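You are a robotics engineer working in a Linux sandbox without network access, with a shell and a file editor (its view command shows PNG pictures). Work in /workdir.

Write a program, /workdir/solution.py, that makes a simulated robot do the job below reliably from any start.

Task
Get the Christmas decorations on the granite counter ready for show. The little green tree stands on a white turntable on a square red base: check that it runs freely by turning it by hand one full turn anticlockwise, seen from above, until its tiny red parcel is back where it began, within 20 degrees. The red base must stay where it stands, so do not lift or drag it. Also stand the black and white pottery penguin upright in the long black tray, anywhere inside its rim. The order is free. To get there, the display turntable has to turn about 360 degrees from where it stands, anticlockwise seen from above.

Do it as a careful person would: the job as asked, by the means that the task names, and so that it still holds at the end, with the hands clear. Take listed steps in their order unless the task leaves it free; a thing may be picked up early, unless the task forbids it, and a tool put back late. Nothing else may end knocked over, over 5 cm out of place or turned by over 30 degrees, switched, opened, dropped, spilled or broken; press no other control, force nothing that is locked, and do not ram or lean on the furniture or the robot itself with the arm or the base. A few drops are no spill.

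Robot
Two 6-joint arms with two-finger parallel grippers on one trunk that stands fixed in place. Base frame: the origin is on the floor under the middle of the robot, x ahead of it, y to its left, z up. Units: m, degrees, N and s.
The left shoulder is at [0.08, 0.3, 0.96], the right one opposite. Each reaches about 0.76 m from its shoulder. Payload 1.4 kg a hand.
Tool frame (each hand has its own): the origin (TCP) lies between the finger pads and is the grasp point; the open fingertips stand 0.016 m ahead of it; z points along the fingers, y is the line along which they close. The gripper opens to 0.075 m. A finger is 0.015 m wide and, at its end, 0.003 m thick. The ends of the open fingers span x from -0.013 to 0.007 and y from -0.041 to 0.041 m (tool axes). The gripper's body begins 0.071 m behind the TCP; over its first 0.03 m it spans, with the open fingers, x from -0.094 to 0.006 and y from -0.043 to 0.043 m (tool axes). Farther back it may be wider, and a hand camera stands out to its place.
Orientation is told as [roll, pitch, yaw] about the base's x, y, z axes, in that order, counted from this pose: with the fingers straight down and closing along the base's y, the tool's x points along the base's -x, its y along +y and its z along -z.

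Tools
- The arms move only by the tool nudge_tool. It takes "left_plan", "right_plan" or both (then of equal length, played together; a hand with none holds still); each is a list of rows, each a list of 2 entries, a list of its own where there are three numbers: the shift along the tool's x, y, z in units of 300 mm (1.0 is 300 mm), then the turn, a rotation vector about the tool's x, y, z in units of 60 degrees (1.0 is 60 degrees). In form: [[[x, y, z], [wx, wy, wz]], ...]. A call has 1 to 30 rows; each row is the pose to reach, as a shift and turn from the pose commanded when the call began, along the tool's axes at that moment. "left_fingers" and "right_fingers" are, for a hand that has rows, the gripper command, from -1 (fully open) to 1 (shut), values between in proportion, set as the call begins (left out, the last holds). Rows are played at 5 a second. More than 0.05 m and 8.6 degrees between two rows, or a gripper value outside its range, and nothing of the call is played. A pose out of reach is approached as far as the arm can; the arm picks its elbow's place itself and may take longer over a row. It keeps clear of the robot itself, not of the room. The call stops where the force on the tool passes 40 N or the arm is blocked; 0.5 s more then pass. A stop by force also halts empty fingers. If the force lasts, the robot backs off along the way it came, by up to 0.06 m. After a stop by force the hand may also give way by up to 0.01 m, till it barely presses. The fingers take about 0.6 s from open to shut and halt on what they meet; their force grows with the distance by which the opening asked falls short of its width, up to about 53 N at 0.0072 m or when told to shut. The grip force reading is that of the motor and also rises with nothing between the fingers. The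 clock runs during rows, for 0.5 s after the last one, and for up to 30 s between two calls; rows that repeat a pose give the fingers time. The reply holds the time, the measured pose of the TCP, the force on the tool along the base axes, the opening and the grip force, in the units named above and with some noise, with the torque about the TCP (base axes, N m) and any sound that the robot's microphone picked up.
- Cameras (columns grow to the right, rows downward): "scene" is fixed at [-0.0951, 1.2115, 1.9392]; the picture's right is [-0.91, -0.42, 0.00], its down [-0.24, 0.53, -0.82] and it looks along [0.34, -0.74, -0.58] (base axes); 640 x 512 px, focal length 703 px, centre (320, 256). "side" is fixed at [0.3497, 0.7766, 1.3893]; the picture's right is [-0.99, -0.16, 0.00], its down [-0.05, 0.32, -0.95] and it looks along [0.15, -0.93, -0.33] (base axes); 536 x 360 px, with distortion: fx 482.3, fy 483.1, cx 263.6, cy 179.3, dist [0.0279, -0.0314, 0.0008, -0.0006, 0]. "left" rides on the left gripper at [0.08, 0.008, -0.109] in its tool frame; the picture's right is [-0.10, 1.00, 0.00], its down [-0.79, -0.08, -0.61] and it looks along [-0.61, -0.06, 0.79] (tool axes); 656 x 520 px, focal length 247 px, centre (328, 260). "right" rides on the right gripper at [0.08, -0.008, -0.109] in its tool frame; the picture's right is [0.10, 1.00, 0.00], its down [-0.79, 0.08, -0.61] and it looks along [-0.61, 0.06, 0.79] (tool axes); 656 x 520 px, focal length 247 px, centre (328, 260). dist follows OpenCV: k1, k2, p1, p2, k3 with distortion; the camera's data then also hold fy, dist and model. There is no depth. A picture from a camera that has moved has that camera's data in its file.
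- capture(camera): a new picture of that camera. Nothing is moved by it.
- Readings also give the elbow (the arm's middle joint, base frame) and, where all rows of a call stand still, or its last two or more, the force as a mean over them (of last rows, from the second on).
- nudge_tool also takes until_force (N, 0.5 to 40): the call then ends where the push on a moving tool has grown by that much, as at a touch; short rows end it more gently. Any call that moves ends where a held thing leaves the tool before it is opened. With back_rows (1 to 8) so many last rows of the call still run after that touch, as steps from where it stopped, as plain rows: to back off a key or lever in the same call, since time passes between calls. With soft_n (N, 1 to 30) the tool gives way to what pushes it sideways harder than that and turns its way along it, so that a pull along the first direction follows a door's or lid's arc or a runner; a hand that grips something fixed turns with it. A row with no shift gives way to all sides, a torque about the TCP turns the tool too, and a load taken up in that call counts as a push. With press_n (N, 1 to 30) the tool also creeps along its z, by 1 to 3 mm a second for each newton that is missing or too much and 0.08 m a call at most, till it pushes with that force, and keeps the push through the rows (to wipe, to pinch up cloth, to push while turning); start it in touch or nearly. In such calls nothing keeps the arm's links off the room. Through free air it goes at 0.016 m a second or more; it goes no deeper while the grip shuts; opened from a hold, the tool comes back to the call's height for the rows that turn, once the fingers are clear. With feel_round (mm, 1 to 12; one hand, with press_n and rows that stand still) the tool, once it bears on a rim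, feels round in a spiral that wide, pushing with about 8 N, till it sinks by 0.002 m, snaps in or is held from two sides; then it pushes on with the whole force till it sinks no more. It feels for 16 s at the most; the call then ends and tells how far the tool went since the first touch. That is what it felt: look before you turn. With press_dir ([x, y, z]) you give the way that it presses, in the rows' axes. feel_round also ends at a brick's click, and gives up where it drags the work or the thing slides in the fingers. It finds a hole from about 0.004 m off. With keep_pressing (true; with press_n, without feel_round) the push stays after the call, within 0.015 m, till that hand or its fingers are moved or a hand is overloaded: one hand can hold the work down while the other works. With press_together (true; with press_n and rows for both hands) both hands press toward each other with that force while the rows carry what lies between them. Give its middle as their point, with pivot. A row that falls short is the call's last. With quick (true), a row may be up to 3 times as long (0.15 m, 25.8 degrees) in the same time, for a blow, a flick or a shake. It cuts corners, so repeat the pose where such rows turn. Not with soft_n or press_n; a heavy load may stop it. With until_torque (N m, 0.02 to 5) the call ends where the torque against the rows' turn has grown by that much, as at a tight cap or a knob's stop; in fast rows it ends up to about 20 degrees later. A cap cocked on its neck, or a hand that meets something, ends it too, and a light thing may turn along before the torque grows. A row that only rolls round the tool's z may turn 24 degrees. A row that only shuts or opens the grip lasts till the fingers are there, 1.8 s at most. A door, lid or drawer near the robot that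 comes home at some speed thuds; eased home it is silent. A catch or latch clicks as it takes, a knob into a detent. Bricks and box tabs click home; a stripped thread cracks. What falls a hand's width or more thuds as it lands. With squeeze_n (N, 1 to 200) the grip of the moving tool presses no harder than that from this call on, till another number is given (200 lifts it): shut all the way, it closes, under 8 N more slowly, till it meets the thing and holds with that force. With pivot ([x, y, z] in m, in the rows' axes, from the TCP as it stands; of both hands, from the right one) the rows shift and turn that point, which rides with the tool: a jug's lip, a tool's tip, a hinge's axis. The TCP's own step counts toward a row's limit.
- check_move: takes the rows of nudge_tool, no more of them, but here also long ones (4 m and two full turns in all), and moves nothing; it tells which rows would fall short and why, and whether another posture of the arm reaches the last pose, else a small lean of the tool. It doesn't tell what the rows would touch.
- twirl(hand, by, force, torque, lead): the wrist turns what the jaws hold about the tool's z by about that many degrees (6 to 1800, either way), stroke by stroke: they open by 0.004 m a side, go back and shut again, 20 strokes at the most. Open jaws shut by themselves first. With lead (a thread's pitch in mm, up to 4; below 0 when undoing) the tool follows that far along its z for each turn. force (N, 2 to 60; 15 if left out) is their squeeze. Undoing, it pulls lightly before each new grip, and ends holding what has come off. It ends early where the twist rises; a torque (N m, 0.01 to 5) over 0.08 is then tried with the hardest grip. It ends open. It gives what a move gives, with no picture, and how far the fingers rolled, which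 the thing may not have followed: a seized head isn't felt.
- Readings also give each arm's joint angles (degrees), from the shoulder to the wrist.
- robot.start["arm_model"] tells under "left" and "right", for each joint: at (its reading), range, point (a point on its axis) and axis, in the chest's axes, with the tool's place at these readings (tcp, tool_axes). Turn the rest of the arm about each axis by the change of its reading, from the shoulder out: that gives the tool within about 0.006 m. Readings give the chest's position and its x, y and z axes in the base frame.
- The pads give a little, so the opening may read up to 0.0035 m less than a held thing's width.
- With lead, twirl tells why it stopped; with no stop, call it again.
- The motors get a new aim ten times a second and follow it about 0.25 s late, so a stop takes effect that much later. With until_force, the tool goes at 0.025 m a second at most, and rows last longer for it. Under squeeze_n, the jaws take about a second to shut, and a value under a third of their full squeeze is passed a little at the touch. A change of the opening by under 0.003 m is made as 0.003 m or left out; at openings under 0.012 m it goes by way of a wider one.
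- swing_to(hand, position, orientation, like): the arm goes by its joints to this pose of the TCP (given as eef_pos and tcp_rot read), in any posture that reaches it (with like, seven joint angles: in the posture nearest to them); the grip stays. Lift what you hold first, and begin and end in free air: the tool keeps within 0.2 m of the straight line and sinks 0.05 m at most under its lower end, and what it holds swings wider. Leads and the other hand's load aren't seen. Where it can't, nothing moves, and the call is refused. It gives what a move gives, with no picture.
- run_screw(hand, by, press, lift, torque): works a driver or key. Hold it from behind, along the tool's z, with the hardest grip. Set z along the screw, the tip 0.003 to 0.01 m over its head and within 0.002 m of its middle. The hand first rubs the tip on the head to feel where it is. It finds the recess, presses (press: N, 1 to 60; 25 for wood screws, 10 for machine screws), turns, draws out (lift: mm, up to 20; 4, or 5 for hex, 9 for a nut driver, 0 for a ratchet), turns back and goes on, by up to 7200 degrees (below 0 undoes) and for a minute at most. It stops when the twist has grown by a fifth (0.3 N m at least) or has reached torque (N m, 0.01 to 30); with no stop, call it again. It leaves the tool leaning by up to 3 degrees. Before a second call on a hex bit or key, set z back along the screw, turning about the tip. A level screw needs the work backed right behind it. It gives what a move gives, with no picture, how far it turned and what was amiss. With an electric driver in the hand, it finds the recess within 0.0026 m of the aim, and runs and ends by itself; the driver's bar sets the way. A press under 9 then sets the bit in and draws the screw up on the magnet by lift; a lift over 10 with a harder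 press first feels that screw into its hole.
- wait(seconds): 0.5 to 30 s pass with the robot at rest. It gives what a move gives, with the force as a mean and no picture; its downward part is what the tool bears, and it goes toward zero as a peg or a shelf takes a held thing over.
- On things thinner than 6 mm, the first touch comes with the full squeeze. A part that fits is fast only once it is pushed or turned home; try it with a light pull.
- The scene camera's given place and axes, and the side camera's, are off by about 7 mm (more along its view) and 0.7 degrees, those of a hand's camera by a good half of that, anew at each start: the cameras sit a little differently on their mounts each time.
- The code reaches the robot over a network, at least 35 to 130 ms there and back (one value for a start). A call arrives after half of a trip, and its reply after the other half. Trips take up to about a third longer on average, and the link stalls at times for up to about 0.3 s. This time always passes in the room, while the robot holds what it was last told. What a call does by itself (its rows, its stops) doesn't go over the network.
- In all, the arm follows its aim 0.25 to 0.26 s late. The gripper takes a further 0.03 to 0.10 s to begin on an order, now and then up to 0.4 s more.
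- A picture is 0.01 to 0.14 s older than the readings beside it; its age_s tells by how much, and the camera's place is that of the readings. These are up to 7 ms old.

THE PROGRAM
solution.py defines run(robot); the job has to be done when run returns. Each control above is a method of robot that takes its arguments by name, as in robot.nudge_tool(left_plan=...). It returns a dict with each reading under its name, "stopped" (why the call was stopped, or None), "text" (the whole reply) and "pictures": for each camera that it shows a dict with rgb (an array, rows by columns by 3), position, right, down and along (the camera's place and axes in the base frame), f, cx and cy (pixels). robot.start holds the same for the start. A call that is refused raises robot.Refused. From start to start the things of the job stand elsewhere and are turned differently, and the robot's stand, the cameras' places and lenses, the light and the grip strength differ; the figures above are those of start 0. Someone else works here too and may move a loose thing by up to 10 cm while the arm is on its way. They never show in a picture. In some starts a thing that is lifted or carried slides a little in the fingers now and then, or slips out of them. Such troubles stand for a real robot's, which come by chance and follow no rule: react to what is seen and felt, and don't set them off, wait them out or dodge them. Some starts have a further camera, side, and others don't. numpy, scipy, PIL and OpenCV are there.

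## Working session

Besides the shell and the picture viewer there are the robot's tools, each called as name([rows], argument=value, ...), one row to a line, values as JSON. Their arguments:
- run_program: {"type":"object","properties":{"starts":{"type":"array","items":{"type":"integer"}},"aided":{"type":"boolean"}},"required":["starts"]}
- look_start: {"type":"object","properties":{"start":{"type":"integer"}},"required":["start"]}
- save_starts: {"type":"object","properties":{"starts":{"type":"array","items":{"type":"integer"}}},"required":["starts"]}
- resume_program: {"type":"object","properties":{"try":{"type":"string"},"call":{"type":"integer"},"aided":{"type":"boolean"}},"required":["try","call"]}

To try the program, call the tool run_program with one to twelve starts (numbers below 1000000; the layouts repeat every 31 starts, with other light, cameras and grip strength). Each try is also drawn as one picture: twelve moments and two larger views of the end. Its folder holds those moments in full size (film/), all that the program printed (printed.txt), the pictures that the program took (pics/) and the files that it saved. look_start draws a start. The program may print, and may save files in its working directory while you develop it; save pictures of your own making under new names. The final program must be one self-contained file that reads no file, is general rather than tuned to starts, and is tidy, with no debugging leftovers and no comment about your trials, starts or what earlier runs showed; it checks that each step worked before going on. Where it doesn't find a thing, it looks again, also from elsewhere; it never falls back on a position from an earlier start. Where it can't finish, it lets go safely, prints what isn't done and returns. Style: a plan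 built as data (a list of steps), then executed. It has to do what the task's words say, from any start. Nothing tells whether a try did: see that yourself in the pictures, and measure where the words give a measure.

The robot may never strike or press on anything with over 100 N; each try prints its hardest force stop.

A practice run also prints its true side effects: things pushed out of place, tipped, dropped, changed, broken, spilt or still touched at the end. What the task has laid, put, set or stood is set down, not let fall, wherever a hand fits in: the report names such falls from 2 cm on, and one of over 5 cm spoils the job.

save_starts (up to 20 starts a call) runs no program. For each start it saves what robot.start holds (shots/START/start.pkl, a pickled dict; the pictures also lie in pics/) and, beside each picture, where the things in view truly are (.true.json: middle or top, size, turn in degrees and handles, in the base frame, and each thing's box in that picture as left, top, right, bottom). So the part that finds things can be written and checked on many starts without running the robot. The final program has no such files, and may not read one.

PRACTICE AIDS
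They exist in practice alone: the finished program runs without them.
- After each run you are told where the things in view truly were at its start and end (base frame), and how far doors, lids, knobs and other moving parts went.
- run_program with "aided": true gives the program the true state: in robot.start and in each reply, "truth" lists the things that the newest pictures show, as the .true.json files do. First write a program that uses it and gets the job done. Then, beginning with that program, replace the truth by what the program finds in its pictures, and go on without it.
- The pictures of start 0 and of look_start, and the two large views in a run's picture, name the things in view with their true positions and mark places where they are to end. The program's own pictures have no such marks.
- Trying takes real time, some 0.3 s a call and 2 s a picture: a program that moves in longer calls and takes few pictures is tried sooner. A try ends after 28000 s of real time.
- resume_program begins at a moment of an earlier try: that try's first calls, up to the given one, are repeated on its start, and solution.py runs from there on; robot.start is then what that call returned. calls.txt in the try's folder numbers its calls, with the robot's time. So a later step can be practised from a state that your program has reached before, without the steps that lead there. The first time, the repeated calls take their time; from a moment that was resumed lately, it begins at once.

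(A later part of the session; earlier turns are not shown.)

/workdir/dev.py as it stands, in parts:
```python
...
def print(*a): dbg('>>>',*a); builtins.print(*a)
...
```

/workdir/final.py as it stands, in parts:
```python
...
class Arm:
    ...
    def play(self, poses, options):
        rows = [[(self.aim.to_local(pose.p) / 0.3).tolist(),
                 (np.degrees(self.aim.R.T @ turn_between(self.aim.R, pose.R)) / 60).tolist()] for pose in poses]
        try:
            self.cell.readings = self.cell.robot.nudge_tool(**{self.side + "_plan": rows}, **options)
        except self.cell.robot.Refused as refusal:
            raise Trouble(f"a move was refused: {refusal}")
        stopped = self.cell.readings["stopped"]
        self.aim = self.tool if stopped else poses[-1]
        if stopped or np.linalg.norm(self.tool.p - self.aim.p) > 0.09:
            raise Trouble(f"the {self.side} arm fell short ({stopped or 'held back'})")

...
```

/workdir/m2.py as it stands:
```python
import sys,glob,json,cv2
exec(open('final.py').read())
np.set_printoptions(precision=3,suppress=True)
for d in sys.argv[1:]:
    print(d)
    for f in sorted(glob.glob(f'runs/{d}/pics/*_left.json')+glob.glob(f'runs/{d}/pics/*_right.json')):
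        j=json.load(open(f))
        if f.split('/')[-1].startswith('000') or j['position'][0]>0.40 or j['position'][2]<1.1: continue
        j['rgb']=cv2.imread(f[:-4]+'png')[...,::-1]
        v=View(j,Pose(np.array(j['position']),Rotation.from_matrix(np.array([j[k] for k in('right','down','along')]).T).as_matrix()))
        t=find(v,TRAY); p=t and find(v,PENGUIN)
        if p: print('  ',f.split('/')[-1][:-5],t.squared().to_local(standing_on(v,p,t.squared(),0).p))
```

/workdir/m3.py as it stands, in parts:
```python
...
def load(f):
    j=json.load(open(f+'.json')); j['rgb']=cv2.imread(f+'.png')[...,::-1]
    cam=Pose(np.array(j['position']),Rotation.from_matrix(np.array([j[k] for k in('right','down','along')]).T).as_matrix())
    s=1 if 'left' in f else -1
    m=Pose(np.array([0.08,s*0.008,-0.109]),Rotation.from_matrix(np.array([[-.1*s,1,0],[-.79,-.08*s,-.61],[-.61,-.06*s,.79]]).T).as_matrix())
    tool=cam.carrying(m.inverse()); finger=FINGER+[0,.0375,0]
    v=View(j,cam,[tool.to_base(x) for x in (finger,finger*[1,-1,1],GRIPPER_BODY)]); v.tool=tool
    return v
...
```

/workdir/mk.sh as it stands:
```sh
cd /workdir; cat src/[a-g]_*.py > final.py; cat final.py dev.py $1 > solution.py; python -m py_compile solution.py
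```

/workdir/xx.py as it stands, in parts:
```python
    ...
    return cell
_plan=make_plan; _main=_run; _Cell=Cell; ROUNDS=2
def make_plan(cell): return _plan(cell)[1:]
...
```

run_program(starts=[313,314,315,316,317,318,319,320,321,322,323,324])

```text
start 313: the program ran to its end; ended at 216 s after 84 calls; force stops 0; side effects: none; picture: runs/103_start313/film.png
truly, at the start (base frame, m): display turntable middle [0.55, 0.301, 1.014], turned to 0.0 degrees (shut 0.0, open 360.0); pottery penguin middle [0.669, 0.001, 0.994], turned -107.0 degrees; black tray top [0.55, -0.013, 0.938], turned -90.0 degrees; left stocking holder middle [0.245, -0.54, 0.893], turned -90.0 degrees; turning tree display middle [0.55, 0.302, 0.959], turned -90.0 degrees; turning display switch middle [0.545, 0.365, 0.958], slid to 0.0 (shut 0.0, open 0.01); stocking loop middle [0.21, -0.541, 0.844], turned -91.0 degrees; long black tray middle [0.55, -0.013, 0.945], turned -90.0 degrees; left christmas stocking middle [0.212, -0.538, 0.558], its own corners [[0.249, -0.442, 0.457], [0.196, -0.58, 0.342], [0.167, -0.652, 0.735], [0.212, -0.538, 0.821]], 20% lying open; tall cookie tin middle [0.6, 0.547, 1.048], turned -90.0 degrees; near cupboard left door middle [0.493, 0.398, 0.509], turned to 0.0 degrees (shut 0.0, open 88.0)
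truly, at the end (base frame, m): display turntable middle [0.55, 0.301, 1.014], turned to 356.8 degrees (shut 0.0, open 360.0); pottery penguin middle [0.555, -0.039, 0.998], turned -108.0 degrees; black tray top [0.55, -0.013, 0.938], turned -90.0 degrees; turning tree display middle [0.55, 0.302, 0.959], turned -90.0 degrees; turning display switch middle [0.545, 0.365, 0.958], slid to 0.0 (shut 0.0, open 0.01); long black tray middle [0.55, -0.013, 0.945], turned -90.0 degrees; left stocking holder middle [0.245, -0.54, 0.893], turned -90.0 degrees; stocking loop middle [0.21, -0.541, 0.844], turned -91.0 degrees; tall cookie tin middle [0.6, 0.547, 1.048], turned -90.0 degrees; cookie tin lid middle [0.6, 0.547, 1.155], turned -90.0 degrees
truly, parts that move: display turntable turns from 0 (shut) to 360 (open) degrees: 0 at the start, -0.5 to 356.8 on the way, 356.8 at the end; turning display switch slides from 0 (shut) to 10 (open) mm: 0 at the start, 0 to 0 on the way, 0 at the end; near cupboard left door turns from 0 (shut) to 88 (open) degrees: 0 at the start, 0 to 0 on the way, 0 at the end
The turntable has turned by 357 degrees, and its base has shifted by 2 mm.
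The penguin stands in the tray, 5 mm from its middle line.

start 314: the program ran to its end; ended at 241 s after 91 calls; force stops 0; side effects: none; picture: runs/103_start314/film.png
truly, at the start (base frame, m): display turntable middle [0.55, 0.285, 1.014], turned to 0.0 degrees (shut 0.0, open 360.0); pottery penguin middle [0.675, 0.027, 0.994], turned 74.0 degrees; black tray top [0.55, -0.029, 0.938], turned -90.0 degrees; left stocking holder middle [0.245, -0.49, 0.893], turned -90.0 degrees; turning display switch middle [0.545, 0.349, 0.958], slid to 0.0 (shut 0.0, open 0.01); turning tree display middle [0.55, 0.286, 0.959], turned -90.0 degrees; stocking loop middle [0.21, -0.491, 0.844], turned -91.0 degrees; long black tray middle [0.55, -0.029, 0.945], turned -90.0 degrees; left christmas stocking middle [0.212, -0.488, 0.558], its own corners [[0.249, -0.392, 0.457], [0.196, -0.53, 0.342], [0.167, -0.602, 0.735], [0.212, -0.488, 0.821]], 20% lying open; tall cookie tin middle [0.6, 0.53, 1.048], turned -90.0 degrees; near cupboard left door middle [0.493, 0.448, 0.509], turned to 0.0 degrees (shut 0.0, open 88.0); near cupboard right door middle [0.493, -0.07, 0.509], turned to 0.0 degrees (shut 0.0, open 88.0)
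truly, at the end (base frame, m): display turntable middle [0.55, 0.285, 1.014], turned to 361.0 degrees (shut 0.0, open 360.0); pottery penguin middle [0.556, 0.066, 0.998], turned 74.0 degrees; black tray top [0.55, -0.029, 0.938], turned -90.0 degrees; turning tree display middle [0.55, 0.286, 0.959], turned -90.0 degrees; turning display switch middle [0.545, 0.349, 0.958], slid to 0.0 (shut 0.0, open 0.01); left stocking holder middle [0.245, -0.49, 0.893], turned -90.0 degrees; long black tray middle [0.55, -0.029, 0.945], turned -90.0 degrees; stocking loop middle [0.21, -0.491, 0.844], turned -91.0 degrees; tall cookie tin middle [0.6, 0.53, 1.048], turned -90.0 degrees; cookie tin lid middle [0.6, 0.53, 1.155], turned -90.0 degrees
truly, parts that move: display turntable turns from 0 (shut) to 360 (open) degrees: 0 at the start, -0.6 to 361 on the way, 361 at the end; turning display switch slides from 0 (shut) to 10 (open) mm: 0 at the start, 0 to 0 on the way, 0 at the end; near cupboard left door turns from 0 (shut) to 88 (open) degrees: 0 at the start, 0 to 0 on the way, 0 at the end; near cupboard right door turns from 0 (shut) to 88 (open) degrees: 0 at the start, 0 to 0 on the way, 0 at the end
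The turntable has turned by 361 degrees, and its base has shifted by 2 mm.
The penguin stands in the tray, 2 mm from its middle line.

start 315: the program ran to its end; ended at 222 s after 81 calls; force stops 0; side effects: none; picture: runs/103_start315/film.png
truly, at the start (base frame, m): display turntable middle [0.55, 0.257, 1.014], turned to 0.0 degrees (shut 0.0, open 360.0); pottery penguin middle [0.683, -0.006, 0.994], turned -171.0 degrees; black tray top [0.55, -0.057, 0.938], turned -90.0 degrees; left stocking holder middle [0.245, -0.49, 0.893], turned -90.0 degrees; turning display switch middle [0.545, 0.321, 0.958], slid to 0.0 (shut 0.0, open 0.01); turning tree display middle [0.55, 0.258, 0.959], turned -90.0 degrees; stocking loop middle [0.21, -0.491, 0.844], turned -91.0 degrees; long black tray middle [0.55, -0.057, 0.945], turned -90.0 degrees; tall cookie tin middle [0.6, 0.503, 1.048], turned -90.0 degrees; left christmas stocking middle [0.212, -0.488, 0.558], its own corners [[0.249, -0.392, 0.457], [0.196, -0.53, 0.342], [0.167, -0.602, 0.735], [0.212, -0.488, 0.821]], 20% lying open; near cupboard left door middle [0.493, 0.448, 0.509], turned to 0.0 degrees (shut 0.0, open 88.0)
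truly, at the end (base frame, m): display turntable middle [0.551, 0.258, 1.014], turned to 363.5 degrees (shut 0.0, open 360.0); pottery penguin middle [0.55, 0.055, 0.998], turned -155.0 degrees; black tray top [0.55, -0.057, 0.938], turned -90.0 degrees; turning tree display middle [0.551, 0.259, 0.959], turned -90.0 degrees; turning display switch middle [0.546, 0.322, 0.958], slid to 0.0 (shut 0.0, open 0.01); long black tray middle [0.55, -0.057, 0.945], turned -90.0 degrees; left stocking holder middle [0.245, -0.49, 0.893], turned -90.0 degrees; stocking loop middle [0.21, -0.491, 0.844], turned -91.0 degrees; tall cookie tin middle [0.6, 0.503, 1.048], turned -90.0 degrees; cookie tin lid middle [0.6, 0.503, 1.155], turned -90.0 degrees
truly, parts that move: display turntable turns from 0 (shut) to 360 (open) degrees: 0 at the start, -0.7 to 363.5 on the way, 363.5 at the end; turning display switch slides from 0 (shut) to 10 (open) mm: 0 at the start, 0 to 0 on the way, 0 at the end; near cupboard left door turns from 0 (shut) to 88 (open) degrees: 0 at the start, 0 to 0 on the way, 0 at the end
The turntable has turned by 363 degrees, and its base has shifted by 1 mm.
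The penguin stands in the tray, 0 mm from its middle line.

start 316: the program ran to its end; ended at 231 s after 88 calls; force stops 0; side effects: none; picture: runs/103_start316/film.png
truly, at the start (base frame, m): display turntable middle [0.55, 0.267, 1.014], turned to 0.0 degrees (shut 0.0, open 360.0); pottery penguin middle [0.678, 0.005, 0.994], turned -160.0 degrees; black tray top [0.55, -0.047, 0.938], turned -90.0 degrees; turning display switch middle [0.545, 0.331, 0.958], slid to 0.0 (shut 0.0, open 0.01); turning tree display middle [0.55, 0.268, 0.959], turned -90.0 degrees; long black tray middle [0.55, -0.047, 0.945], turned -90.0 degrees; tall cookie tin middle [0.6, 0.512, 1.048], turned -90.0 degrees; left christmas stocking middle [0.212, -0.488, 0.558], its own corners [[0.249, -0.392, 0.457], [0.196, -0.53, 0.342], [0.167, -0.602, 0.735], [0.212, -0.488, 0.821]], 20% lying open
truly, at the end (base frame, m): display turntable middle [0.551, 0.269, 1.014], turned to 361.2 degrees (shut 0.0, open 360.0); pottery penguin middle [0.55, 0.065, 0.998], turned -155.0 degrees; black tray top [0.55, -0.047, 0.938], turned -90.0 degrees; turning tree display middle [0.551, 0.27, 0.959], turned -90.0 degrees; turning display switch middle [0.546, 0.333, 0.958], slid to 0.0 (shut 0.0, open 0.01); long black tray middle [0.55, -0.047, 0.945], turned -90.0 degrees; tall cookie tin middle [0.6, 0.512, 1.048], turned -90.0 degrees; cookie tin lid middle [0.6, 0.512, 1.155], turned -90.0 degrees
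truly, parts that move: display turntable turns from 0 (shut) to 360 (open) degrees: 0 at the start, 0 to 361.2 on the way, 361.2 at the end; turning display switch slides from 0 (shut) to 10 (open) mm: 0 at the start, 0 to 0 on the way, 0 at the end
The turntable has turned by 361 degrees, and its base has shifted by 1 mm.
The penguin stands in the tray, 0 mm from its middle line.

start 317: the program ran to its end; ended at 282 s after 97 calls; force stops 0; side effects: none; picture: runs/103_start317/film.png
truly, at the start (base frame, m): display turntable middle [0.6, 0.079, 1.014], turned to 0.0 degrees (shut 0.0, open 360.0); pottery penguin middle [0.727, -0.164, 0.994], turned -98.0 degrees; black tray top [0.6, -0.235, 0.938], turned -90.0 degrees; long black tray middle [0.6, -0.235, 0.945], turned -90.0 degrees; turning display switch middle [0.595, 0.143, 0.958], slid to 0.0 (shut 0.0, open 0.01); tall cookie tin middle [0.65, 0.325, 1.048], turned -90.0 degrees; turning tree display middle [0.6, 0.08, 0.959], turned -90.0 degrees; left stocking holder middle [0.295, -0.64, 0.893], turned -90.0 degrees; cookie tin lid middle [0.65, 0.325, 1.155], turned -90.0 degrees; near cupboard left door middle [0.543, 0.298, 0.509], turned to 0.0 degrees (shut 0.0, open 88.0); near cupboard right door middle [0.543, -0.22, 0.509], turned to 0.0 degrees (shut 0.0, open 88.0)
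truly, at the end (base frame, m): display turntable middle [0.602, 0.08, 1.014], turned to 360.5 degrees (shut 0.0, open 360.0); pottery penguin middle [0.6, -0.126, 0.998], turned -95.0 degrees; black tray top [0.6, -0.235, 0.938], turned -90.0 degrees; long black tray middle [0.6, -0.235, 0.945], turned -90.0 degrees; turning display switch middle [0.596, 0.144, 0.958], slid to 0.0 (shut 0.0, open 0.01); tall cookie tin middle [0.65, 0.325, 1.048], turned -90.0 degrees; turning tree display middle [0.601, 0.081, 0.959], turned -90.0 degrees; cookie tin lid middle [0.65, 0.325, 1.155], turned -90.0 degrees; left stocking holder middle [0.295, -0.64, 0.893], turned -90.0 degrees
truly, parts that move: display turntable turns from 0 (shut) to 360 (open) degrees: 0 at the start, 0 to 360.5 on the way, 360.5 at the end; turning display switch slides from 0 (shut) to 10 (open) mm: 0 at the start, 0 to 0 on the way, 0 at the end; near cupboard left door turns from 0 (shut) to 88 (open) degrees: 0 at the start, 0 to 0 on the way, 0 at the end; near cupboard right door turns from 0 (shut) to 88 (open) degrees: 0 at the start, 0 to 0 on the way, 0 at the end
The turntable has turned by 360 degrees, and its base has shifted by 1 mm.
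Approach: the penguin is no longer where it stood.
The penguin stands in the tray, 2 mm from its middle line.

start 318: the program ran to its end; ended at 1641 s after 340 calls; force stops 0; side effects: penguin figurine tipped; penguin figurine was dropped, not set down; picture: runs/103_start318/film.png
truly, at the start (base frame, m): display turntable middle [0.55, 0.24, 1.014], turned to 0.0 degrees (shut 0.0, open 360.0); pottery penguin middle [0.686, -0.092, 0.994], turned 51.0 degrees; black tray top [0.545, -0.044, 0.938], turned -92.0 degrees; turning display switch middle [0.545, 0.304, 0.958], slid to 0.0 (shut 0.0, open 0.01); turning tree display middle [0.55, 0.241, 0.959], turned -90.0 degrees; left stocking holder middle [0.245, -0.59, 0.893], turned -90.0 degrees; stocking loop middle [0.21, -0.591, 0.844], turned -91.0 degrees; long black tray middle [0.545, -0.044, 0.945], turned -92.0 degrees; tall cookie tin middle [0.6, 0.486, 1.048], turned -90.0 degrees; near cupboard left door middle [0.493, 0.348, 0.509], turned to 0.0 degrees (shut 0.0, open 88.0); left christmas stocking middle [0.212, -0.588, 0.558], its own corners [[0.249, -0.492, 0.457], [0.196, -0.63, 0.342], [0.167, -0.702, 0.735], [0.212, -0.588, 0.821]], 20% lying open; near cupboard right door middle [0.493, -0.17, 0.509], turned to 0.0 degrees (shut 0.0, open 88.0); cookie tin lid middle [0.6, 0.486, 1.155], turned -90.0 degrees
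truly, at the end (base frame, m): display turntable middle [0.551, 0.241, 1.014], turned to 363.0 degrees (shut 0.0, open 360.0); pottery penguin middle [0.715, -0.074, 0.961], turned 149.0 degrees; black tray top [0.545, -0.044, 0.938], turned -92.0 degrees; turning display switch middle [0.546, 0.304, 0.958], slid to 0.0 (shut 0.0, open 0.01); turning tree display middle [0.55, 0.241, 0.959], turned -90.0 degrees; long black tray middle [0.545, -0.044, 0.945], turned -92.0 degrees; tall cookie tin middle [0.6, 0.486, 1.048], turned -90.0 degrees; left stocking holder middle [0.245, -0.59, 0.893], turned -90.0 degrees; cookie tin lid middle [0.6, 0.486, 1.155], turned -90.0 degrees; stocking loop middle [0.21, -0.591, 0.844], turned -91.0 degrees
truly, parts that move: display turntable turns from 0 (shut) to 360 (open) degrees: 0 at the start, 0 to 363 on the way, 363 at the end; turning display switch slides from 0 (shut) to 10 (open) mm: 0 at the start, 0 to 0 on the way, 0 at the end; near cupboard left door turns from 0 (shut) to 88 (open) degrees: 0 at the start, 0 to 0 on the way, 0 at the end; near cupboard right door turns from 0 (shut) to 88 (open) degrees: 0 at the start, 0 to 0 on the way, 0 at the end
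The turntable has turned by 362 degrees, and its base has shifted by 2 mm.
Approach: the penguin is no longer where it stood.
Lift: the right arm fell short (stopped in row 10 (right hand): the held thing left the tool; the commanded pose is now the measured one).
Check landing: the penguin doesn't stand well inside the rim.
Lift: the right arm fell short (stopped in row 8 (right hand): the held thing left the tool; the commanded pose is now the measured one).
Check landing: the penguin doesn't stand well inside the rim.
Carry: the right arm fell short (stopped in row 24 (right hand): the held thing left the tool; the commanded pose is now the measured one).
Check landing: can't find the penguin and the tray.
Survey: can't find the penguin standing within reach.
Reach head: the right arm can't reach where it has to go.
Survey: can't find the penguin standing within reach.
Survey: can't find the penguin lying within reach.
Survey: can't find the penguin standing within reach.
Reach head: the right arm can't reach where it has to go.
Survey: can't find the penguin standing within reach.
Survey: can't find the penguin lying within reach.
Survey: can't find the penguin standing within reach.
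Survey: can't find the penguin lying within reach.
Survey: can't find the penguin standing within reach.
Reach head: the left arm can't reach where it has to go.
Not done: stand the penguin in the tray.

start 319: the program ran to its end; ended at 203 s after 78 calls; force stops 0; side effects: none; picture: runs/103_start319/film.png
truly, at the start (base frame, m): display turntable middle [0.55, 0.152, 1.014], turned to 0.0 degrees (shut 0.0, open 360.0); pottery penguin middle [0.686, -0.08, 0.994], turned -147.0 degrees; black tray top [0.55, -0.162, 0.938], turned -90.0 degrees; turning display switch middle [0.545, 0.216, 0.958], slid to 0.0 (shut 0.0, open 0.01); long black tray middle [0.55, -0.162, 0.945], turned -90.0 degrees; turning tree display middle [0.55, 0.153, 0.959], turned -90.0 degrees; tall cookie tin middle [0.6, 0.398, 1.048], turned -90.0 degrees; left stocking holder middle [0.245, -0.69, 0.893], turned -90.0 degrees; cookie tin lid middle [0.6, 0.398, 1.155], turned -90.0 degrees; near cupboard right door middle [0.493, -0.27, 0.509], turned to 0.0 degrees (shut 0.0, open 88.0); near cupboard left door middle [0.493, 0.248, 0.509], turned to 0.0 degrees (shut 0.0, open 88.0)
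truly, at the end (base frame, m): display turntable middle [0.551, 0.152, 1.014], turned to 361.5 degrees (shut 0.0, open 360.0); pottery penguin middle [0.55, -0.074, 0.998], turned -132.0 degrees; black tray top [0.55, -0.162, 0.938], turned -90.0 degrees; turning display switch middle [0.545, 0.216, 0.958], slid to 0.0 (shut 0.0, open 0.01); long black tray middle [0.55, -0.162, 0.945], turned -90.0 degrees; turning tree display middle [0.55, 0.153, 0.959], turned -90.0 degrees; tall cookie tin middle [0.6, 0.398, 1.048], turned -90.0 degrees; cookie tin lid middle [0.6, 0.398, 1.155], turned -90.0 degrees
truly, parts that move: display turntable turns from 0 (shut) to 360 (open) degrees: 0 at the start, -0.2 to 361.5 on the way, 361.5 at the end; turning display switch slides from 0 (shut) to 10 (open) mm: 0 at the start, 0 to 0 on the way, 0 at the end; near cupboard right door turns from 0 (shut) to 88 (open) degrees: 0 at the start, 0 to 0 on the way, 0 at the end; near cupboard left door turns from 0 (shut) to 88 (open) degrees: 0 at the start, 0 to 0 on the way, 0 at the end
The turntable has turned by 360 degrees, and its base has shifted by 1 mm.
The penguin stands in the tray, 1 mm from its middle line.

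start 320: the program ran to its end; ended at 243 s after 94 calls; force stops 0; side effects: none; picture: runs/103_start320/film.png
truly, at the start (base frame, m): display turntable middle [0.55, 0.268, 1.014], turned to 0.0 degrees (shut 0.0, open 360.0); pottery penguin middle [0.686, -0.007, 0.994], turned 142.0 degrees; black tray top [0.545, -0.06, 0.938], turned -94.0 degrees; turning display switch middle [0.545, 0.332, 0.958], slid to 0.0 (shut 0.0, open 0.01); turning tree display middle [0.55, 0.269, 0.959], turned -90.0 degrees; long black tray middle [0.545, -0.06, 0.945], turned -94.0 degrees; tall cookie tin middle [0.6, 0.514, 1.048], turned -90.0 degrees; left christmas stocking middle [0.212, -0.488, 0.558], its own corners [[0.249, -0.392, 0.457], [0.196, -0.53, 0.342], [0.167, -0.602, 0.735], [0.212, -0.488, 0.821]], 20% lying open; near cupboard left door middle [0.493, 0.448, 0.509], turned to 0.0 degrees (shut 0.0, open 88.0); near cupboard right door middle [0.493, -0.07, 0.509], turned to 0.0 degrees (shut 0.0, open 88.0)
truly, at the end (base frame, m): display turntable middle [0.552, 0.268, 1.014], turned to 358.2 degrees (shut 0.0, open 360.0); pottery penguin middle [0.564, 0.046, 0.998], turned 141.0 degrees; black tray top [0.545, -0.06, 0.938], turned -94.0 degrees; turning tree display middle [0.551, 0.268, 0.959], turned -89.0 degrees; turning display switch middle [0.545, 0.331, 0.958], slid to 0.0 (shut 0.0, open 0.01); long black tray middle [0.545, -0.06, 0.945], turned -94.0 degrees; tall cookie tin middle [0.6, 0.514, 1.048], turned -90.0 degrees; cookie tin lid middle [0.6, 0.514, 1.155], turned -90.0 degrees
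truly, parts that move: display turntable turns from 0 (shut) to 360 (open) degrees: 0 at the start, -1.3 to 358.2 on the way, 358.2 at the end; turning display switch slides from 0 (shut) to 10 (open) mm: 0 at the start, 0 to 0 on the way, 0 at the end; near cupboard left door turns from 0 (shut) to 88 (open) degrees: 0 at the start, 0 to 0 on the way, 0 at the end; near cupboard right door turns from 0 (shut) to 88 (open) degrees: 0 at the start, 0 to 0 on the way, 0 at the end
The turntable has turned by 358 degrees, and its base has shifted by 2 mm.
The penguin stands in the tray, 8 mm from its middle line.

start 321: the program ran to its end; ended at 195 s after 77 calls; force stops 0; side effects: none; picture: runs/103_start321/film.png
truly, at the start (base frame, m): display turntable middle [0.55, 0.069, 1.014], turned to 0.0 degrees (shut 0.0, open 360.0); pottery penguin middle [0.673, -0.154, 0.994], turned -163.0 degrees; black tray top [0.55, -0.245, 0.938], turned -90.0 degrees; long black tray middle [0.55, -0.245, 0.945], turned -90.0 degrees; tall cookie tin middle [0.6, 0.315, 1.048], turned -90.0 degrees; turning tree display middle [0.55, 0.07, 0.959], turned -90.0 degrees; left stocking holder middle [0.245, -0.69, 0.893], turned -90.0 degrees; cookie tin lid middle [0.6, 0.315, 1.155], turned -90.0 degrees; near cupboard right door middle [0.493, -0.27, 0.509], turned to 0.0 degrees (shut 0.0, open 88.0); near cupboard left door middle [0.493, 0.248, 0.509], turned to 0.0 degrees (shut 0.0, open 88.0)
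truly, at the end (base frame, m): display turntable middle [0.55, 0.069, 1.014], turned to 359.5 degrees (shut 0.0, open 360.0); pottery penguin middle [0.555, -0.154, 0.998], turned -161.0 degrees; black tray top [0.55, -0.245, 0.938], turned -90.0 degrees; long black tray middle [0.55, -0.245, 0.945], turned -90.0 degrees; tall cookie tin middle [0.6, 0.315, 1.048], turned -90.0 degrees; turning tree display middle [0.55, 0.07, 0.959], turned -90.0 degrees; cookie tin lid middle [0.6, 0.315, 1.155], turned -90.0 degrees
truly, parts that move: display turntable turns from 0 (shut) to 360 (open) degrees: 0 at the start, 0 to 359.5 on the way, 359.5 at the end; near cupboard right door turns from 0 (shut) to 88 (open) degrees: 0 at the start, 0 to 0 on the way, 0 at the end; near cupboard left door turns from 0 (shut) to 88 (open) degrees: 0 at the start, 0 to 0 on the way, 0 at the end; turning display switch slides from 0 (shut) to 10 (open) mm: 0 at the start, 0 to 0 on the way, 0 at the end
The turntable has turned by 359 degrees, and its base has shifted by 2 mm.
The penguin stands in the tray, 2 mm from its middle line.

start 322: the program ran to its end; ended at 252 s after 93 calls; force stops 0; side effects: none; picture: runs/103_start322/film.png
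truly, at the start (base frame, m): display turntable middle [0.55, 0.09, 1.014], turned to 0.0 degrees (shut 0.0, open 360.0); pottery penguin middle [0.685, -0.123, 0.994], turned -77.0 degrees; black tray top [0.55, -0.224, 0.938], turned -90.0 degrees; long black tray middle [0.55, -0.224, 0.945], turned -90.0 degrees; turning display switch middle [0.545, 0.154, 0.958], slid to 0.0 (shut 0.0, open 0.01); turning tree display middle [0.55, 0.091, 0.959], turned -90.0 degrees; tall cookie tin middle [0.6, 0.336, 1.048], turned -90.0 degrees; cookie tin lid middle [0.6, 0.336, 1.155], turned -90.0 degrees; near cupboard right door middle [0.493, -0.27, 0.509], turned to 0.0 degrees (shut 0.0, open 88.0); near cupboard left door middle [0.493, 0.248, 0.509], turned to 0.0 degrees (shut 0.0, open 88.0)
truly, at the end (base frame, m): display turntable middle [0.551, 0.09, 1.014], turned to 360.7 degrees (shut 0.0, open 360.0); pottery penguin middle [0.547, -0.197, 0.998], turned -94.0 degrees; black tray top [0.55, -0.224, 0.938], turned -90.0 degrees; long black tray middle [0.55, -0.224, 0.945], turned -90.0 degrees; turning display switch middle [0.545, 0.154, 0.958], slid to 0.0 (shut 0.0, open 0.01); tall cookie tin middle [0.6, 0.336, 1.048], turned -90.0 degrees; turning tree display middle [0.55, 0.091, 0.959], turned -90.0 degrees; cookie tin lid middle [0.6, 0.336, 1.155], turned -90.0 degrees
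truly, parts that move: display turntable turns from 0 (shut) to 360 (open) degrees: 0 at the start, -0.1 to 360.7 on the way, 360.7 at the end; turning display switch slides from 0 (shut) to 10 (open) mm: 0 at the start, 0 to 0 on the way, 0 at the end; near cupboard right door turns from 0 (shut) to 88 (open) degrees: 0 at the start, 0 to 0 on the way, 0 at the end; near cupboard left door turns from 0 (shut) to 88 (open) degrees: 0 at the start, 0 to 0 on the way, 0 at the end
The turntable has turned by 361 degrees, and its base has shifted by 2 mm.
Approach: the penguin is no longer where it stood.
The penguin stands in the tray, 1 mm from its middle line.

start 323: the program ran to its end; ended at 230 s after 86 calls; force stops 0; side effects: none; picture: runs/103_start323/film.png
truly, at the start (base frame, m): display turntable middle [0.6, 0.289, 1.014], turned to 0.0 degrees (shut 0.0, open 360.0); pottery penguin middle [0.721, 0.054, 0.994], turned -89.0 degrees; black tray top [0.588, -0.1, 0.938], turned 89.0 degrees; turning tree display middle [0.6, 0.29, 0.959], turned -90.0 degrees; turning display switch middle [0.595, 0.353, 0.958], slid to 0.0 (shut 0.0, open 0.01); left stocking holder middle [0.295, -0.54, 0.893], turned -90.0 degrees; stocking loop middle [0.26, -0.541, 0.844], turned -91.0 degrees; long black tray middle [0.588, -0.1, 0.945], turned 89.0 degrees; tall cookie tin middle [0.65, 0.535, 1.048], turned -90.0 degrees; left christmas stocking middle [0.262, -0.538, 0.558], its own corners [[0.299, -0.442, 0.457], [0.246, -0.58, 0.342], [0.217, -0.652, 0.735], [0.262, -0.538, 0.821]], 20% lying open; near cupboard left door middle [0.543, 0.398, 0.509], turned to 0.0 degrees (shut 0.0, open 88.0); near cupboard right door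 middle [0.543, -0.12, 0.509], turned to 0.0 degrees (shut 0.0, open 88.0); cookie tin lid middle [0.65, 0.535, 1.155], turned -90.0 degrees
truly, at the end (base frame, m): display turntable middle [0.6, 0.288, 1.014], turned to 360.6 degrees (shut 0.0, open 360.0); pottery penguin middle [0.589, 0.008, 0.998], turned -90.0 degrees; black tray top [0.588, -0.1, 0.938], turned 89.0 degrees; turning tree display middle [0.6, 0.289, 0.959], turned -90.0 degrees; turning display switch middle [0.595, 0.352, 0.958], slid to 0.0 (shut 0.0, open 0.01); long black tray middle [0.588, -0.1, 0.945], turned 89.0 degrees; left stocking holder middle [0.295, -0.54, 0.893], turned -90.0 degrees; stocking loop middle [0.26, -0.541, 0.844], turned -91.0 degrees; tall cookie tin middle [0.65, 0.535, 1.048], turned -90.0 degrees
truly, parts that move: display turntable turns from 0 (shut) to 360 (open) degrees: 0 at the start, -0.1 to 360.6 on the way, 360.6 at the end; turning display switch slides from 0 (shut) to 10 (open) mm: 0 at the start, 0 to 0 on the way, 0 at the end; near cupboard left door turns from 0 (shut) to 88 (open) degrees: 0 at the start, 0 to 0 on the way, 0 at the end; near cupboard right door turns from 0 (shut) to 88 (open) degrees: 0 at the start, 0 to 0 on the way, 0 at the end
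The turntable has turned by 361 degrees, and its base has shifted by 3 mm.
The penguin stands in the tray, 2 mm from its middle line.

start 324: the program ran to its end; ended at 1128 s after 254 calls; force stops 0; side effects: none; picture: runs/103_start324/film.png
truly, at the start (base frame, m): display turntable middle [0.55, 0.327, 1.014], turned to 0.0 degrees (shut 0.0, open 360.0); pottery penguin middle [0.686, 0.021, 0.994], turned 72.0 degrees; black tray top [0.541, 0.051, 0.938], turned 94.0 degrees; left stocking holder middle [0.245, -0.49, 0.893], turned -90.0 degrees; turning tree display middle [0.55, 0.328, 0.959], turned -90.0 degrees; stocking loop middle [0.21, -0.491, 0.844], turned -91.0 degrees; turning display switch middle [0.545, 0.391, 0.958], slid to 0.0 (shut 0.0, open 0.01); long black tray middle [0.541, 0.051, 0.945], turned 94.0 degrees; left christmas stocking middle [0.212, -0.488, 0.558], its own corners [[0.249, -0.392, 0.457], [0.196, -0.53, 0.342], [0.167, -0.602, 0.735], [0.212, -0.488, 0.821]], 20% lying open; tall cookie tin middle [0.6, 0.573, 1.048], turned -90.0 degrees
truly, at the end (base frame, m): display turntable middle [0.551, 0.33, 1.014], turned to 360.4 degrees (shut 0.0, open 360.0); pottery penguin middle [0.775, -0.004, 0.994], turned 68.0 degrees; black tray top [0.541, 0.051, 0.938], turned 94.0 degrees; turning tree display middle [0.55, 0.331, 0.959], turned -90.0 degrees; turning display switch middle [0.546, 0.394, 0.958], slid to 0.0 (shut 0.0, open 0.01); left stocking holder middle [0.245, -0.49, 0.893], turned -90.0 degrees; long black tray middle [0.541, 0.051, 0.945], turned 94.0 degrees; stocking loop middle [0.21, -0.491, 0.844], turned -91.0 degrees; tall cookie tin middle [0.6,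 0.573, 1.048], turned -90.0 degrees
truly, parts that move: display turntable turns from 0 (shut) to 360 (open) degrees: 0 at the start, 0 to 365.5 on the way, 360.4 at the end; turning display switch slides from 0 (shut) to 10 (open) mm: 0 at the start, 0 to 0 on the way, 0 at the end
The turntable has turned by 360 degrees, and its base has shifted by 2 mm.
Approach: the penguin is no longer where it stood.
Reach head: something holds the hand back.
Reach head: can't get the fingers round the penguin's head.
Reach head: can't get the fingers round the penguin's head.
Approach: the penguin is out of the left arm's reach.
Approach: the penguin is out of the left arm's reach.
Approach: the penguin is no longer where it stood.
Approach: the penguin is out of the left arm's reach.
Approach: the penguin is out of the left arm's reach.
Approach: the penguin is out of the left arm's reach.
Not done: stand the penguin in the tray.
```

View /workdir/runs/103_start324/film.png

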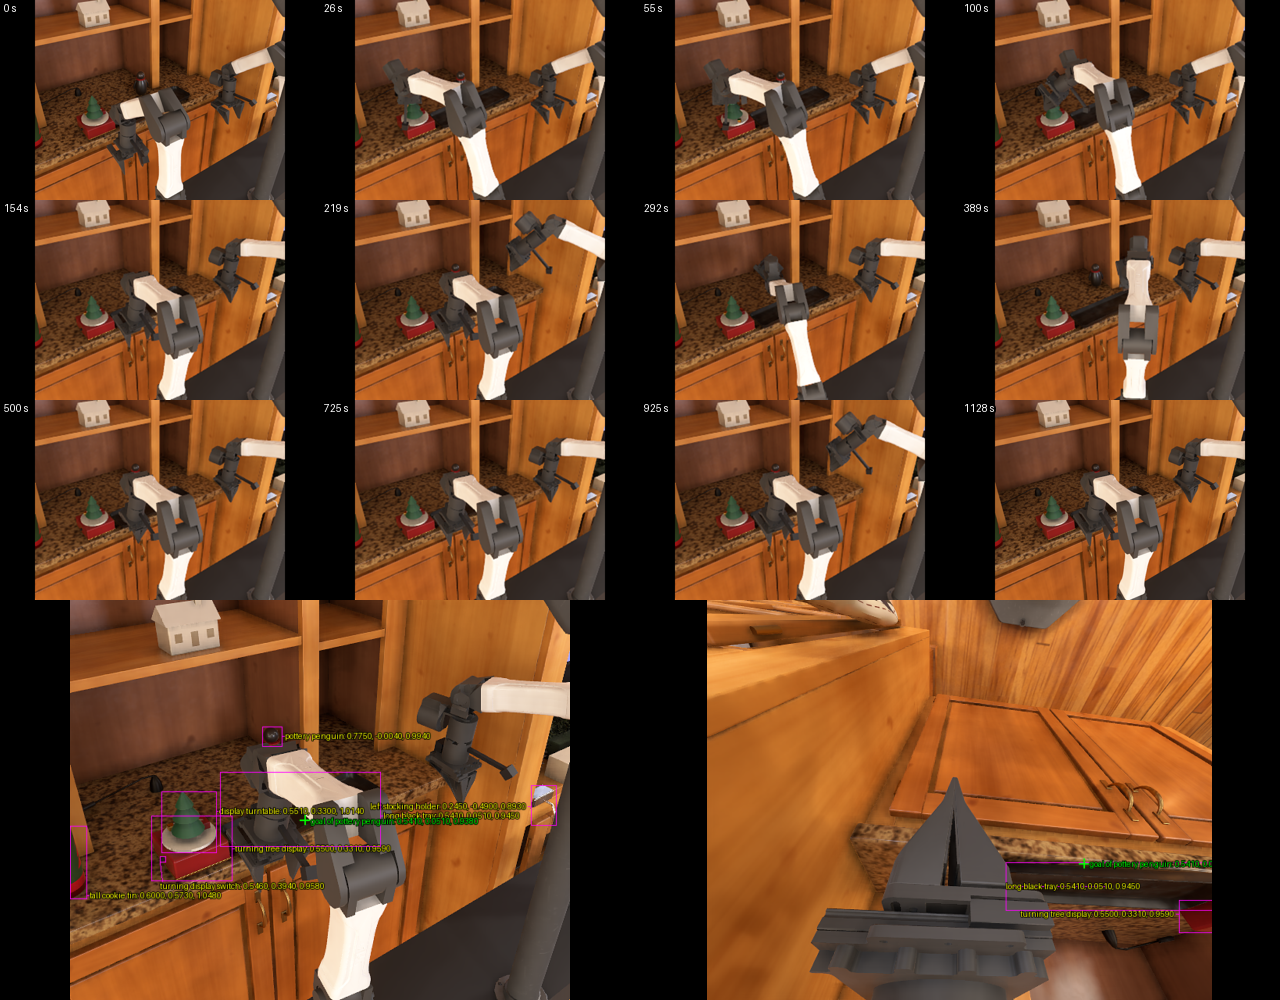

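View /workdir/runs/103_start318/film.png

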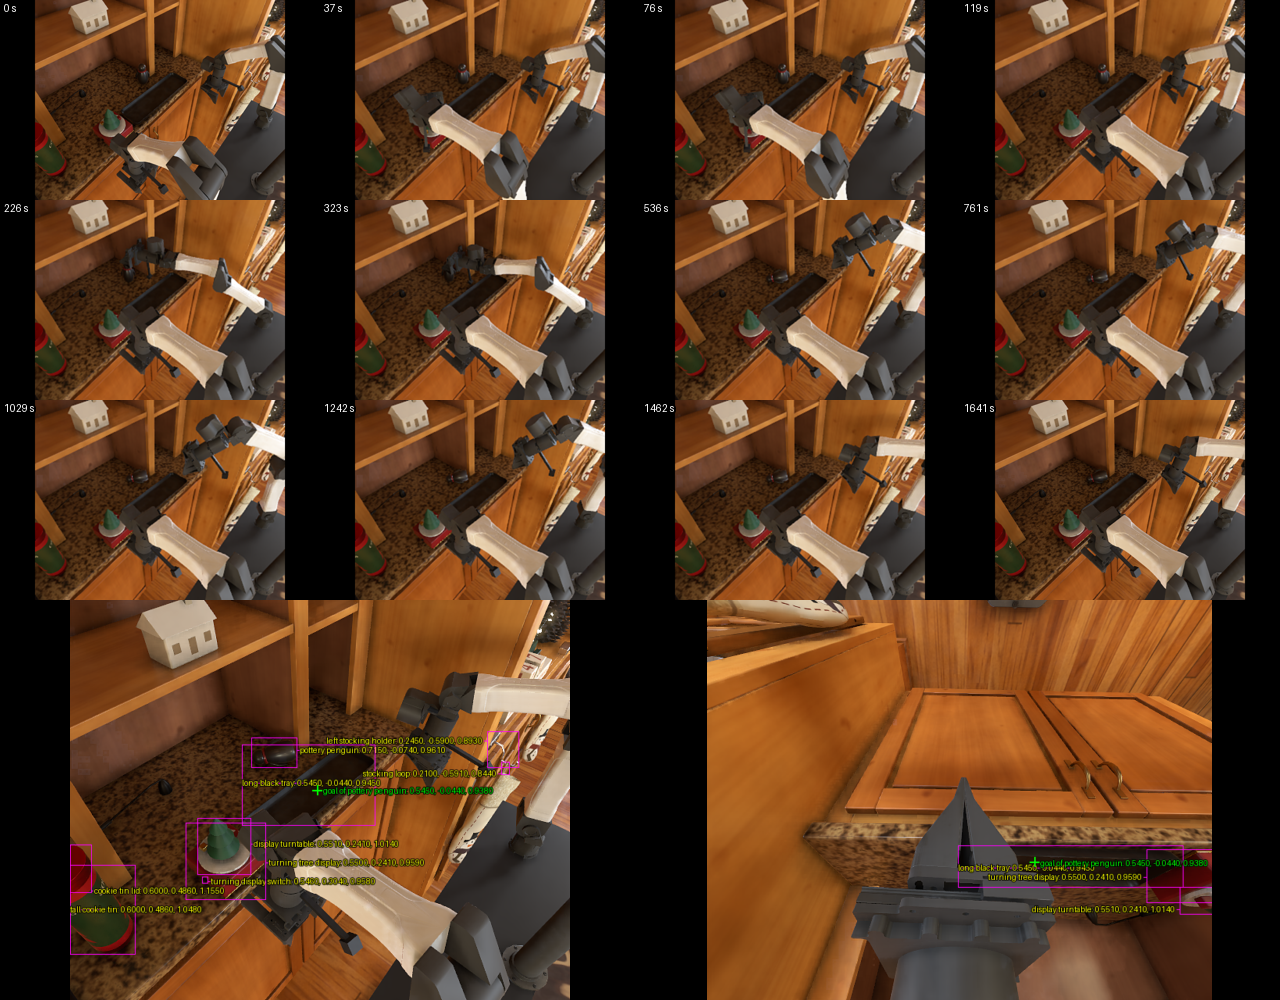

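```bash
cd /workdir; python m2.py 103_start318 103_start324 2>&1 | cut -c1-100 | head -40; sed -n 50,135p runs/103_start324/calls.txt | tr '\n' ';' | sed 's/nudge_tool/n/g; s/capture/C/g'; echo; sed -n 50,190p runs/103_start318/calls.txt | tr '\n' ';' | sed 's/nudge_tool/n/g; s/capture/C/g'; ls runs/103_start324/pics | grep png | tr '\n' ' ' | cut -c1-2500
```

```text
103_start318
   004_left [ 0.14  -0.057 -0.   ]
   072_right [ 0.146 -0.033 -0.   ]
   075_right [ 0.145 -0.036 -0.   ]
   084_right [ 0.202 -0.001 -0.002]
   087_right [ 0.202 -0.    -0.003]
   110_right [ 0.205 -0.006 -0.003]
   115_right [ 0.204 -0.007 -0.003]
   118_right [ 0.204 -0.003 -0.003]
   138_right [ 0.205 -0.008 -0.002]
   143_right [ 0.204 -0.006 -0.002]
   145_right [ 0.201 -0.005 -0.003]
103_start324
   004_left [ 0.143 -0.033  0.   ]
   077_right [ 0.188 -0.014  0.   ]
   083_left [ 0.139 -0.028 -0.001]
   094_right [ 0.265 -0.038 -0.001]
   097_right [ 0.293 -0.04   0.   ]
Traceback (most recent call last):
  File "/workdir/m2.py", line 12, in <module>
    if p: print('  ',f.split('/')[-1][:-5],t.squared().to_local(standing_on(v,p,t.squared(),0).p))
                                                                ^^^^^^^^^^^^^^^^^^^^^^^^^^^^^^^^
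AttributeError: 'NoneType' object has no attribute 'p'
50 107.3 s n;51 107.4 s C;52 109.6 s n;53 111.8 s n;54 111.9 s C;55 114.1 s n;56 117.2 s n;57 122.0 s n;58 124.5 s n;59 127.5 s n;60 127.6 s C;61 153.7 s n;62 159.8 s n;63 163.3 s n;64 163.4 s C;65 177.2 s n;66 177.3 s C;67 184.2 s n;68 184.3 s C;69 191.4 s n;70 196.4 s n;71 198.2 s n;72 201.2 s n;73 201.3 s C;74 219.0 s n;75 219.1 s C;76 236.2 s n;77 236.3 s C;78 240.3 s n;79 246.7 s n;80 249.7 s n;81 249.8 s C;82 270.3 s n;83 270.3 s C;84 284.0 s n;85 284.1 s C;86 292.4 s n;87 292.5 s C;88 296.4 s n;89 296.5 s C;90 301.3 s n;91 301.4 s C;92 306.6 s n;93 306.6 s C;94 311.6 s n;95 317.3 s n;96 323.6 s n;97 325.4 s n;98 328.4 s n;99 328.4 s C;100 341.0 s n;101 341.1 s C;102 359.7 s n;103 359.8 s C;104 363.8 s n;105 368.6 s n;106 371.6 s n;107 371.7 s C;108 388.7 s n;109 388.7 s C;110 405.3 s n;111 405.4 s C;112 413.3 s n;113 413.4 s C;114 417.5 s n;115 417.5 s C;116 422.1 s n;117 422.2 s C;118 427.1 s n;119 427.2 s C;120 431.4 s n;121 431.6 s C;122 436.2 s n;123 436.3 s C;124 442.8 s n;125 449.1 s n;126 450.9 s n;127 453.9 s n;128 454.0 s C;129 470.7 s n;130 470.8 s C;131 490.6 s n;132 490.6 s C;133 494.8 s n;134 500.4 s n;135 503.4 s n;
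50 114.8 s n;51 119.3 s n;52 122.0 s n;53 125.1 s n;54 125.2 s C;55 145.7 s n;56 145.9 s C;57 160.1 s n;58 160.2 s C;59 166.6 s n;60 171.0 s n;61 173.2 s n;62 176.3 s n;63 176.4 s C;64 196.8 s n;65 196.9 s C;66 213.1 s n;67 213.2 s C;68 221.1 s n;69 221.2 s C;70 225.8 s n;71 225.9 s C;72 230.2 s n;73 230.3 s C;74 236.0 s n;75 236.2 s C;76 240.0 s n;77 240.2 s C;78 243.4 s n;79 245.5 s n;80 250.4 s n;81 256.0 s n;82 260.6 s n;83 263.7 s n;84 263.8 s C;85 270.1 s n;86 272.0 s n;87 275.1 s n;88 275.3 s C;89 289.1 s n;90 289.3 s C;91 304.9 s n;92 305.1 s C;93 313.5 s n;94 313.6 s C;95 318.3 s n;96 318.4 s C;97 322.7 s n;98 322.8 s C;99 326.7 s n;100 326.9 s C;101 329.6 s n;102 331.6 s n;103 336.8 s n;104 342.5 s n;105 347.2 s n;106 350.3 s n;107 350.4 s C;108 355.7 s n;109 357.6 s n;110 360.7 s n;111 360.8 s C;112 377.6 s n;113 377.7 s C;114 391.9 s n;115 392.0 s C;116 400.7 s n;117 400.8 s C;118 405.3 s n;119 405.4 s C;120 409.3 s n;121 409.5 s C;122 414.8 s n;123 415.0 s C;124 418.4 s n;125 418.6 s C;126 421.9 s n;127 422.0 s C;128 427.9 s n;129 429.9 s n;130 433.8 s n;131 439.6 s n;132 444.3 s n;133 447.4 s n;134 447.5 s C;135 451.6 s n;136 451.7 s C;137 456.7 s n;138 456.8 s C;139 462.2 s n;140 464.1 s n;141 467.1 s n;142 467.3 s C;143 471.3 s n;144 471.4 s C;145 476.2 s n;146 476.3 s C;147 481.7 s n;148 487.9 s n;149 491.0 s n;150 491.1 s C;151 495.6 s n;152 495.7 s C;153 501.8 s n;154 501.9 s C;155 508.6 s n;156 510.5 s n;157 513.5 s n;158 513.7 s C;159 535.9 s n;160 536.0 s C;161 565.0 s n;162 565.1 s C;163 596.9 s n;164 597.1 s C;165 602.7 s n;166 602.8 s C;167 608.4 s n;168 608.5 s C;169 615.9 s n;170 621.3 s n;171 625.9 s n;172 629.0 s n;173 629.1 s C;174 633.1 s n;175 633.2 s C;176 638.1 s n;177 638.2 s C;178 643.7 s n;179 645.5 s n;180 648.7 s n;181 648.8 s C;182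 653.4 s n;183 653.5 s C;184 660.1 s n;185 660.2 s C;186 666.0 s n;187 667.9 s n;188 671.0 s n;189 671.1 s C;190 703.5 s n;000_left.png 000_right.png 000_scene.png 000_side.png 004_left.png 006_left.png 009_left.png 011_left.png 014_left.png 018_left.png 022_left.png 024_left.png 028_left.png 032_left.png 035_left.png 037_left.png 041_left.png 044_left.png 048_left.png 052_left.png 054_left.png 057_left.png 061_left.png 063_left.png 066_left.png 069_left.png 077_right.png 083_left.png 086_left.png 088_left.png 094_right.png 097_right.png 100_right.png 105_left.png 108_left.png 110_left.png 113_left.png 115_left.png 117_left.png 119_left.png 127_right.png 129_right.png 132_right.png 136_left.png 139_left.png 141_left.png 144_left.png 146_left.png 148_left.png 150_left.png 152_left.png 155_left.png 160_right.png 163_right.png 165_right.png 170_left.png 173_left.png 175_left.png 177_left.png 180_left.png 182_left.png 184_left.png 186_left.png 188_left.png 194_right.png 196_right.png 201_left.png 203_left.png 206_left.png 208_left.png 213_right.png 215_right.png 220_left.png 222_left.png 224_left.png 226_left.png 232_right.png 236_left.png 239_left.png 244_right.png 249_left.png 251_left.png 253_left.png 255_left.png 260_right.png 263_right.png 265_right.png 269_left.png 272_left.png 274_left.png 276_left.png 281_right.png 283_right.png 286_right.png 290_left.png 292_left.png 294_left.png 297_left.png 299_left.png 
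```

save_starts(starts=[318,324])

```text
shots/318: start.pkl, pics/000_scene.true.json, pics/000_right.true.json, pics/000_left.true.json, pics/000_side.true.json
shots/324: start.pkl, pics/000_scene.true.json, pics/000_right.true.json, pics/000_left.true.json, pics/000_side.true.json
```

```bash
cd /workdir; cat lg.sh; sed -i 's/ROUNDS=2/ROUNDS=4/' xx.py; printf "100_start305 196.7\n103_start324 198.2\n103_start318 173.2\n" > resume_from.txt; sh mk.sh xx.py; ls runs/103_start324 runs/103_start318
```

```text
cut -c1-${2:-235} runs/$1/out.txt | grep -v "bring \|park\|find tray\|post:\|tree display"
runs/103_start318:
calls.txt
film
film.png
pics
printed.txt
solution.py

runs/103_start324:
calls.txt
film
film.png
pics
printed.txt
solution.py
```

```bash
cd /workdir; for s in 318 324; do cp shots/$s/start.pkl runs/103_start$s/; touch runs/103_start$s/out.txt; done; python -c "
import pickle; s=pickle.load(open('shots/324/start.pkl','rb')); print(s.keys())"
```

```text
dict_keys(['stopped', 'text', 't', 'left_eef_pos', 'left_tcp_rot', 'left_wrist_force', 'left_torque', 'left_width', 'left_grasp_force', 'left_joint angles', 'left_elbow', 'right_eef_pos', 'right_tcp_rot', 'right_wrist_force', 'right_torque', 'right_width', 'right_grasp_force', 'right_joint angles', 'right_elbow', 'chest position', 'chest axes', 'pictures', 'arm_model'])
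```

resume_program(try="103_start324", call=71, aided=true)

```text
start 324: the program ran to its end; ended at 640 s after 94 calls; force stops 0; side effects: none; picture: runs/105_start324/film.png
truly, at the start (base frame, m): display turntable middle [0.55, 0.327, 1.014], turned to 0.0 degrees (shut 0.0, open 360.0); pottery penguin middle [0.686, 0.021, 0.994], turned 72.0 degrees; black tray top [0.541, 0.051, 0.938], turned 94.0 degrees; left stocking holder middle [0.245, -0.49, 0.893], turned -90.0 degrees; turning tree display middle [0.55, 0.328, 0.959], turned -90.0 degrees; stocking loop middle [0.21, -0.491, 0.844], turned -91.0 degrees; turning display switch middle [0.545, 0.391, 0.958], slid to 0.0 (shut 0.0, open 0.01); long black tray middle [0.541, 0.051, 0.945], turned 94.0 degrees; left christmas stocking middle [0.212, -0.488, 0.558], its own corners [[0.249, -0.392, 0.457], [0.196, -0.53, 0.342], [0.167, -0.602, 0.735], [0.212, -0.488, 0.821]], 20% lying open; tall cookie tin middle [0.6, 0.573, 1.048], turned -90.0 degrees
truly, at the end (base frame, m): display turntable middle [0.551, 0.33, 1.014], turned to 360.4 degrees (shut 0.0, open 360.0); pottery penguin middle [0.775, -0.004, 0.994], turned 68.0 degrees; black tray top [0.541, 0.051, 0.938], turned 94.0 degrees; turning tree display middle [0.55, 0.331, 0.959], turned -90.0 degrees; turning display switch middle [0.546, 0.394, 0.958], slid to 0.0 (shut 0.0, open 0.01); left stocking holder middle [0.245, -0.49, 0.893], turned -90.0 degrees; long black tray middle [0.541, 0.051, 0.945], turned 94.0 degrees; stocking loop middle [0.21, -0.491, 0.844], turned -91.0 degrees; tall cookie tin middle [0.6, 0.573, 1.048], turned -90.0 degrees
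truly, parts that move: display turntable turns from 0 (shut) to 360 (open) degrees: 0 at the start, 0 to 365.5 on the way, 360.4 at the end; turning display switch slides from 0 (shut) to 10 (open) mm: 0 at the start, 0 to 0 on the way, 0 at the end
Approach: the penguin is no longer where it stood.
Reach head: something holds the hand back.
Reach head: something holds the hand back.
Reach head: something holds the hand back.
Not done: stand the penguin in the tray.
```

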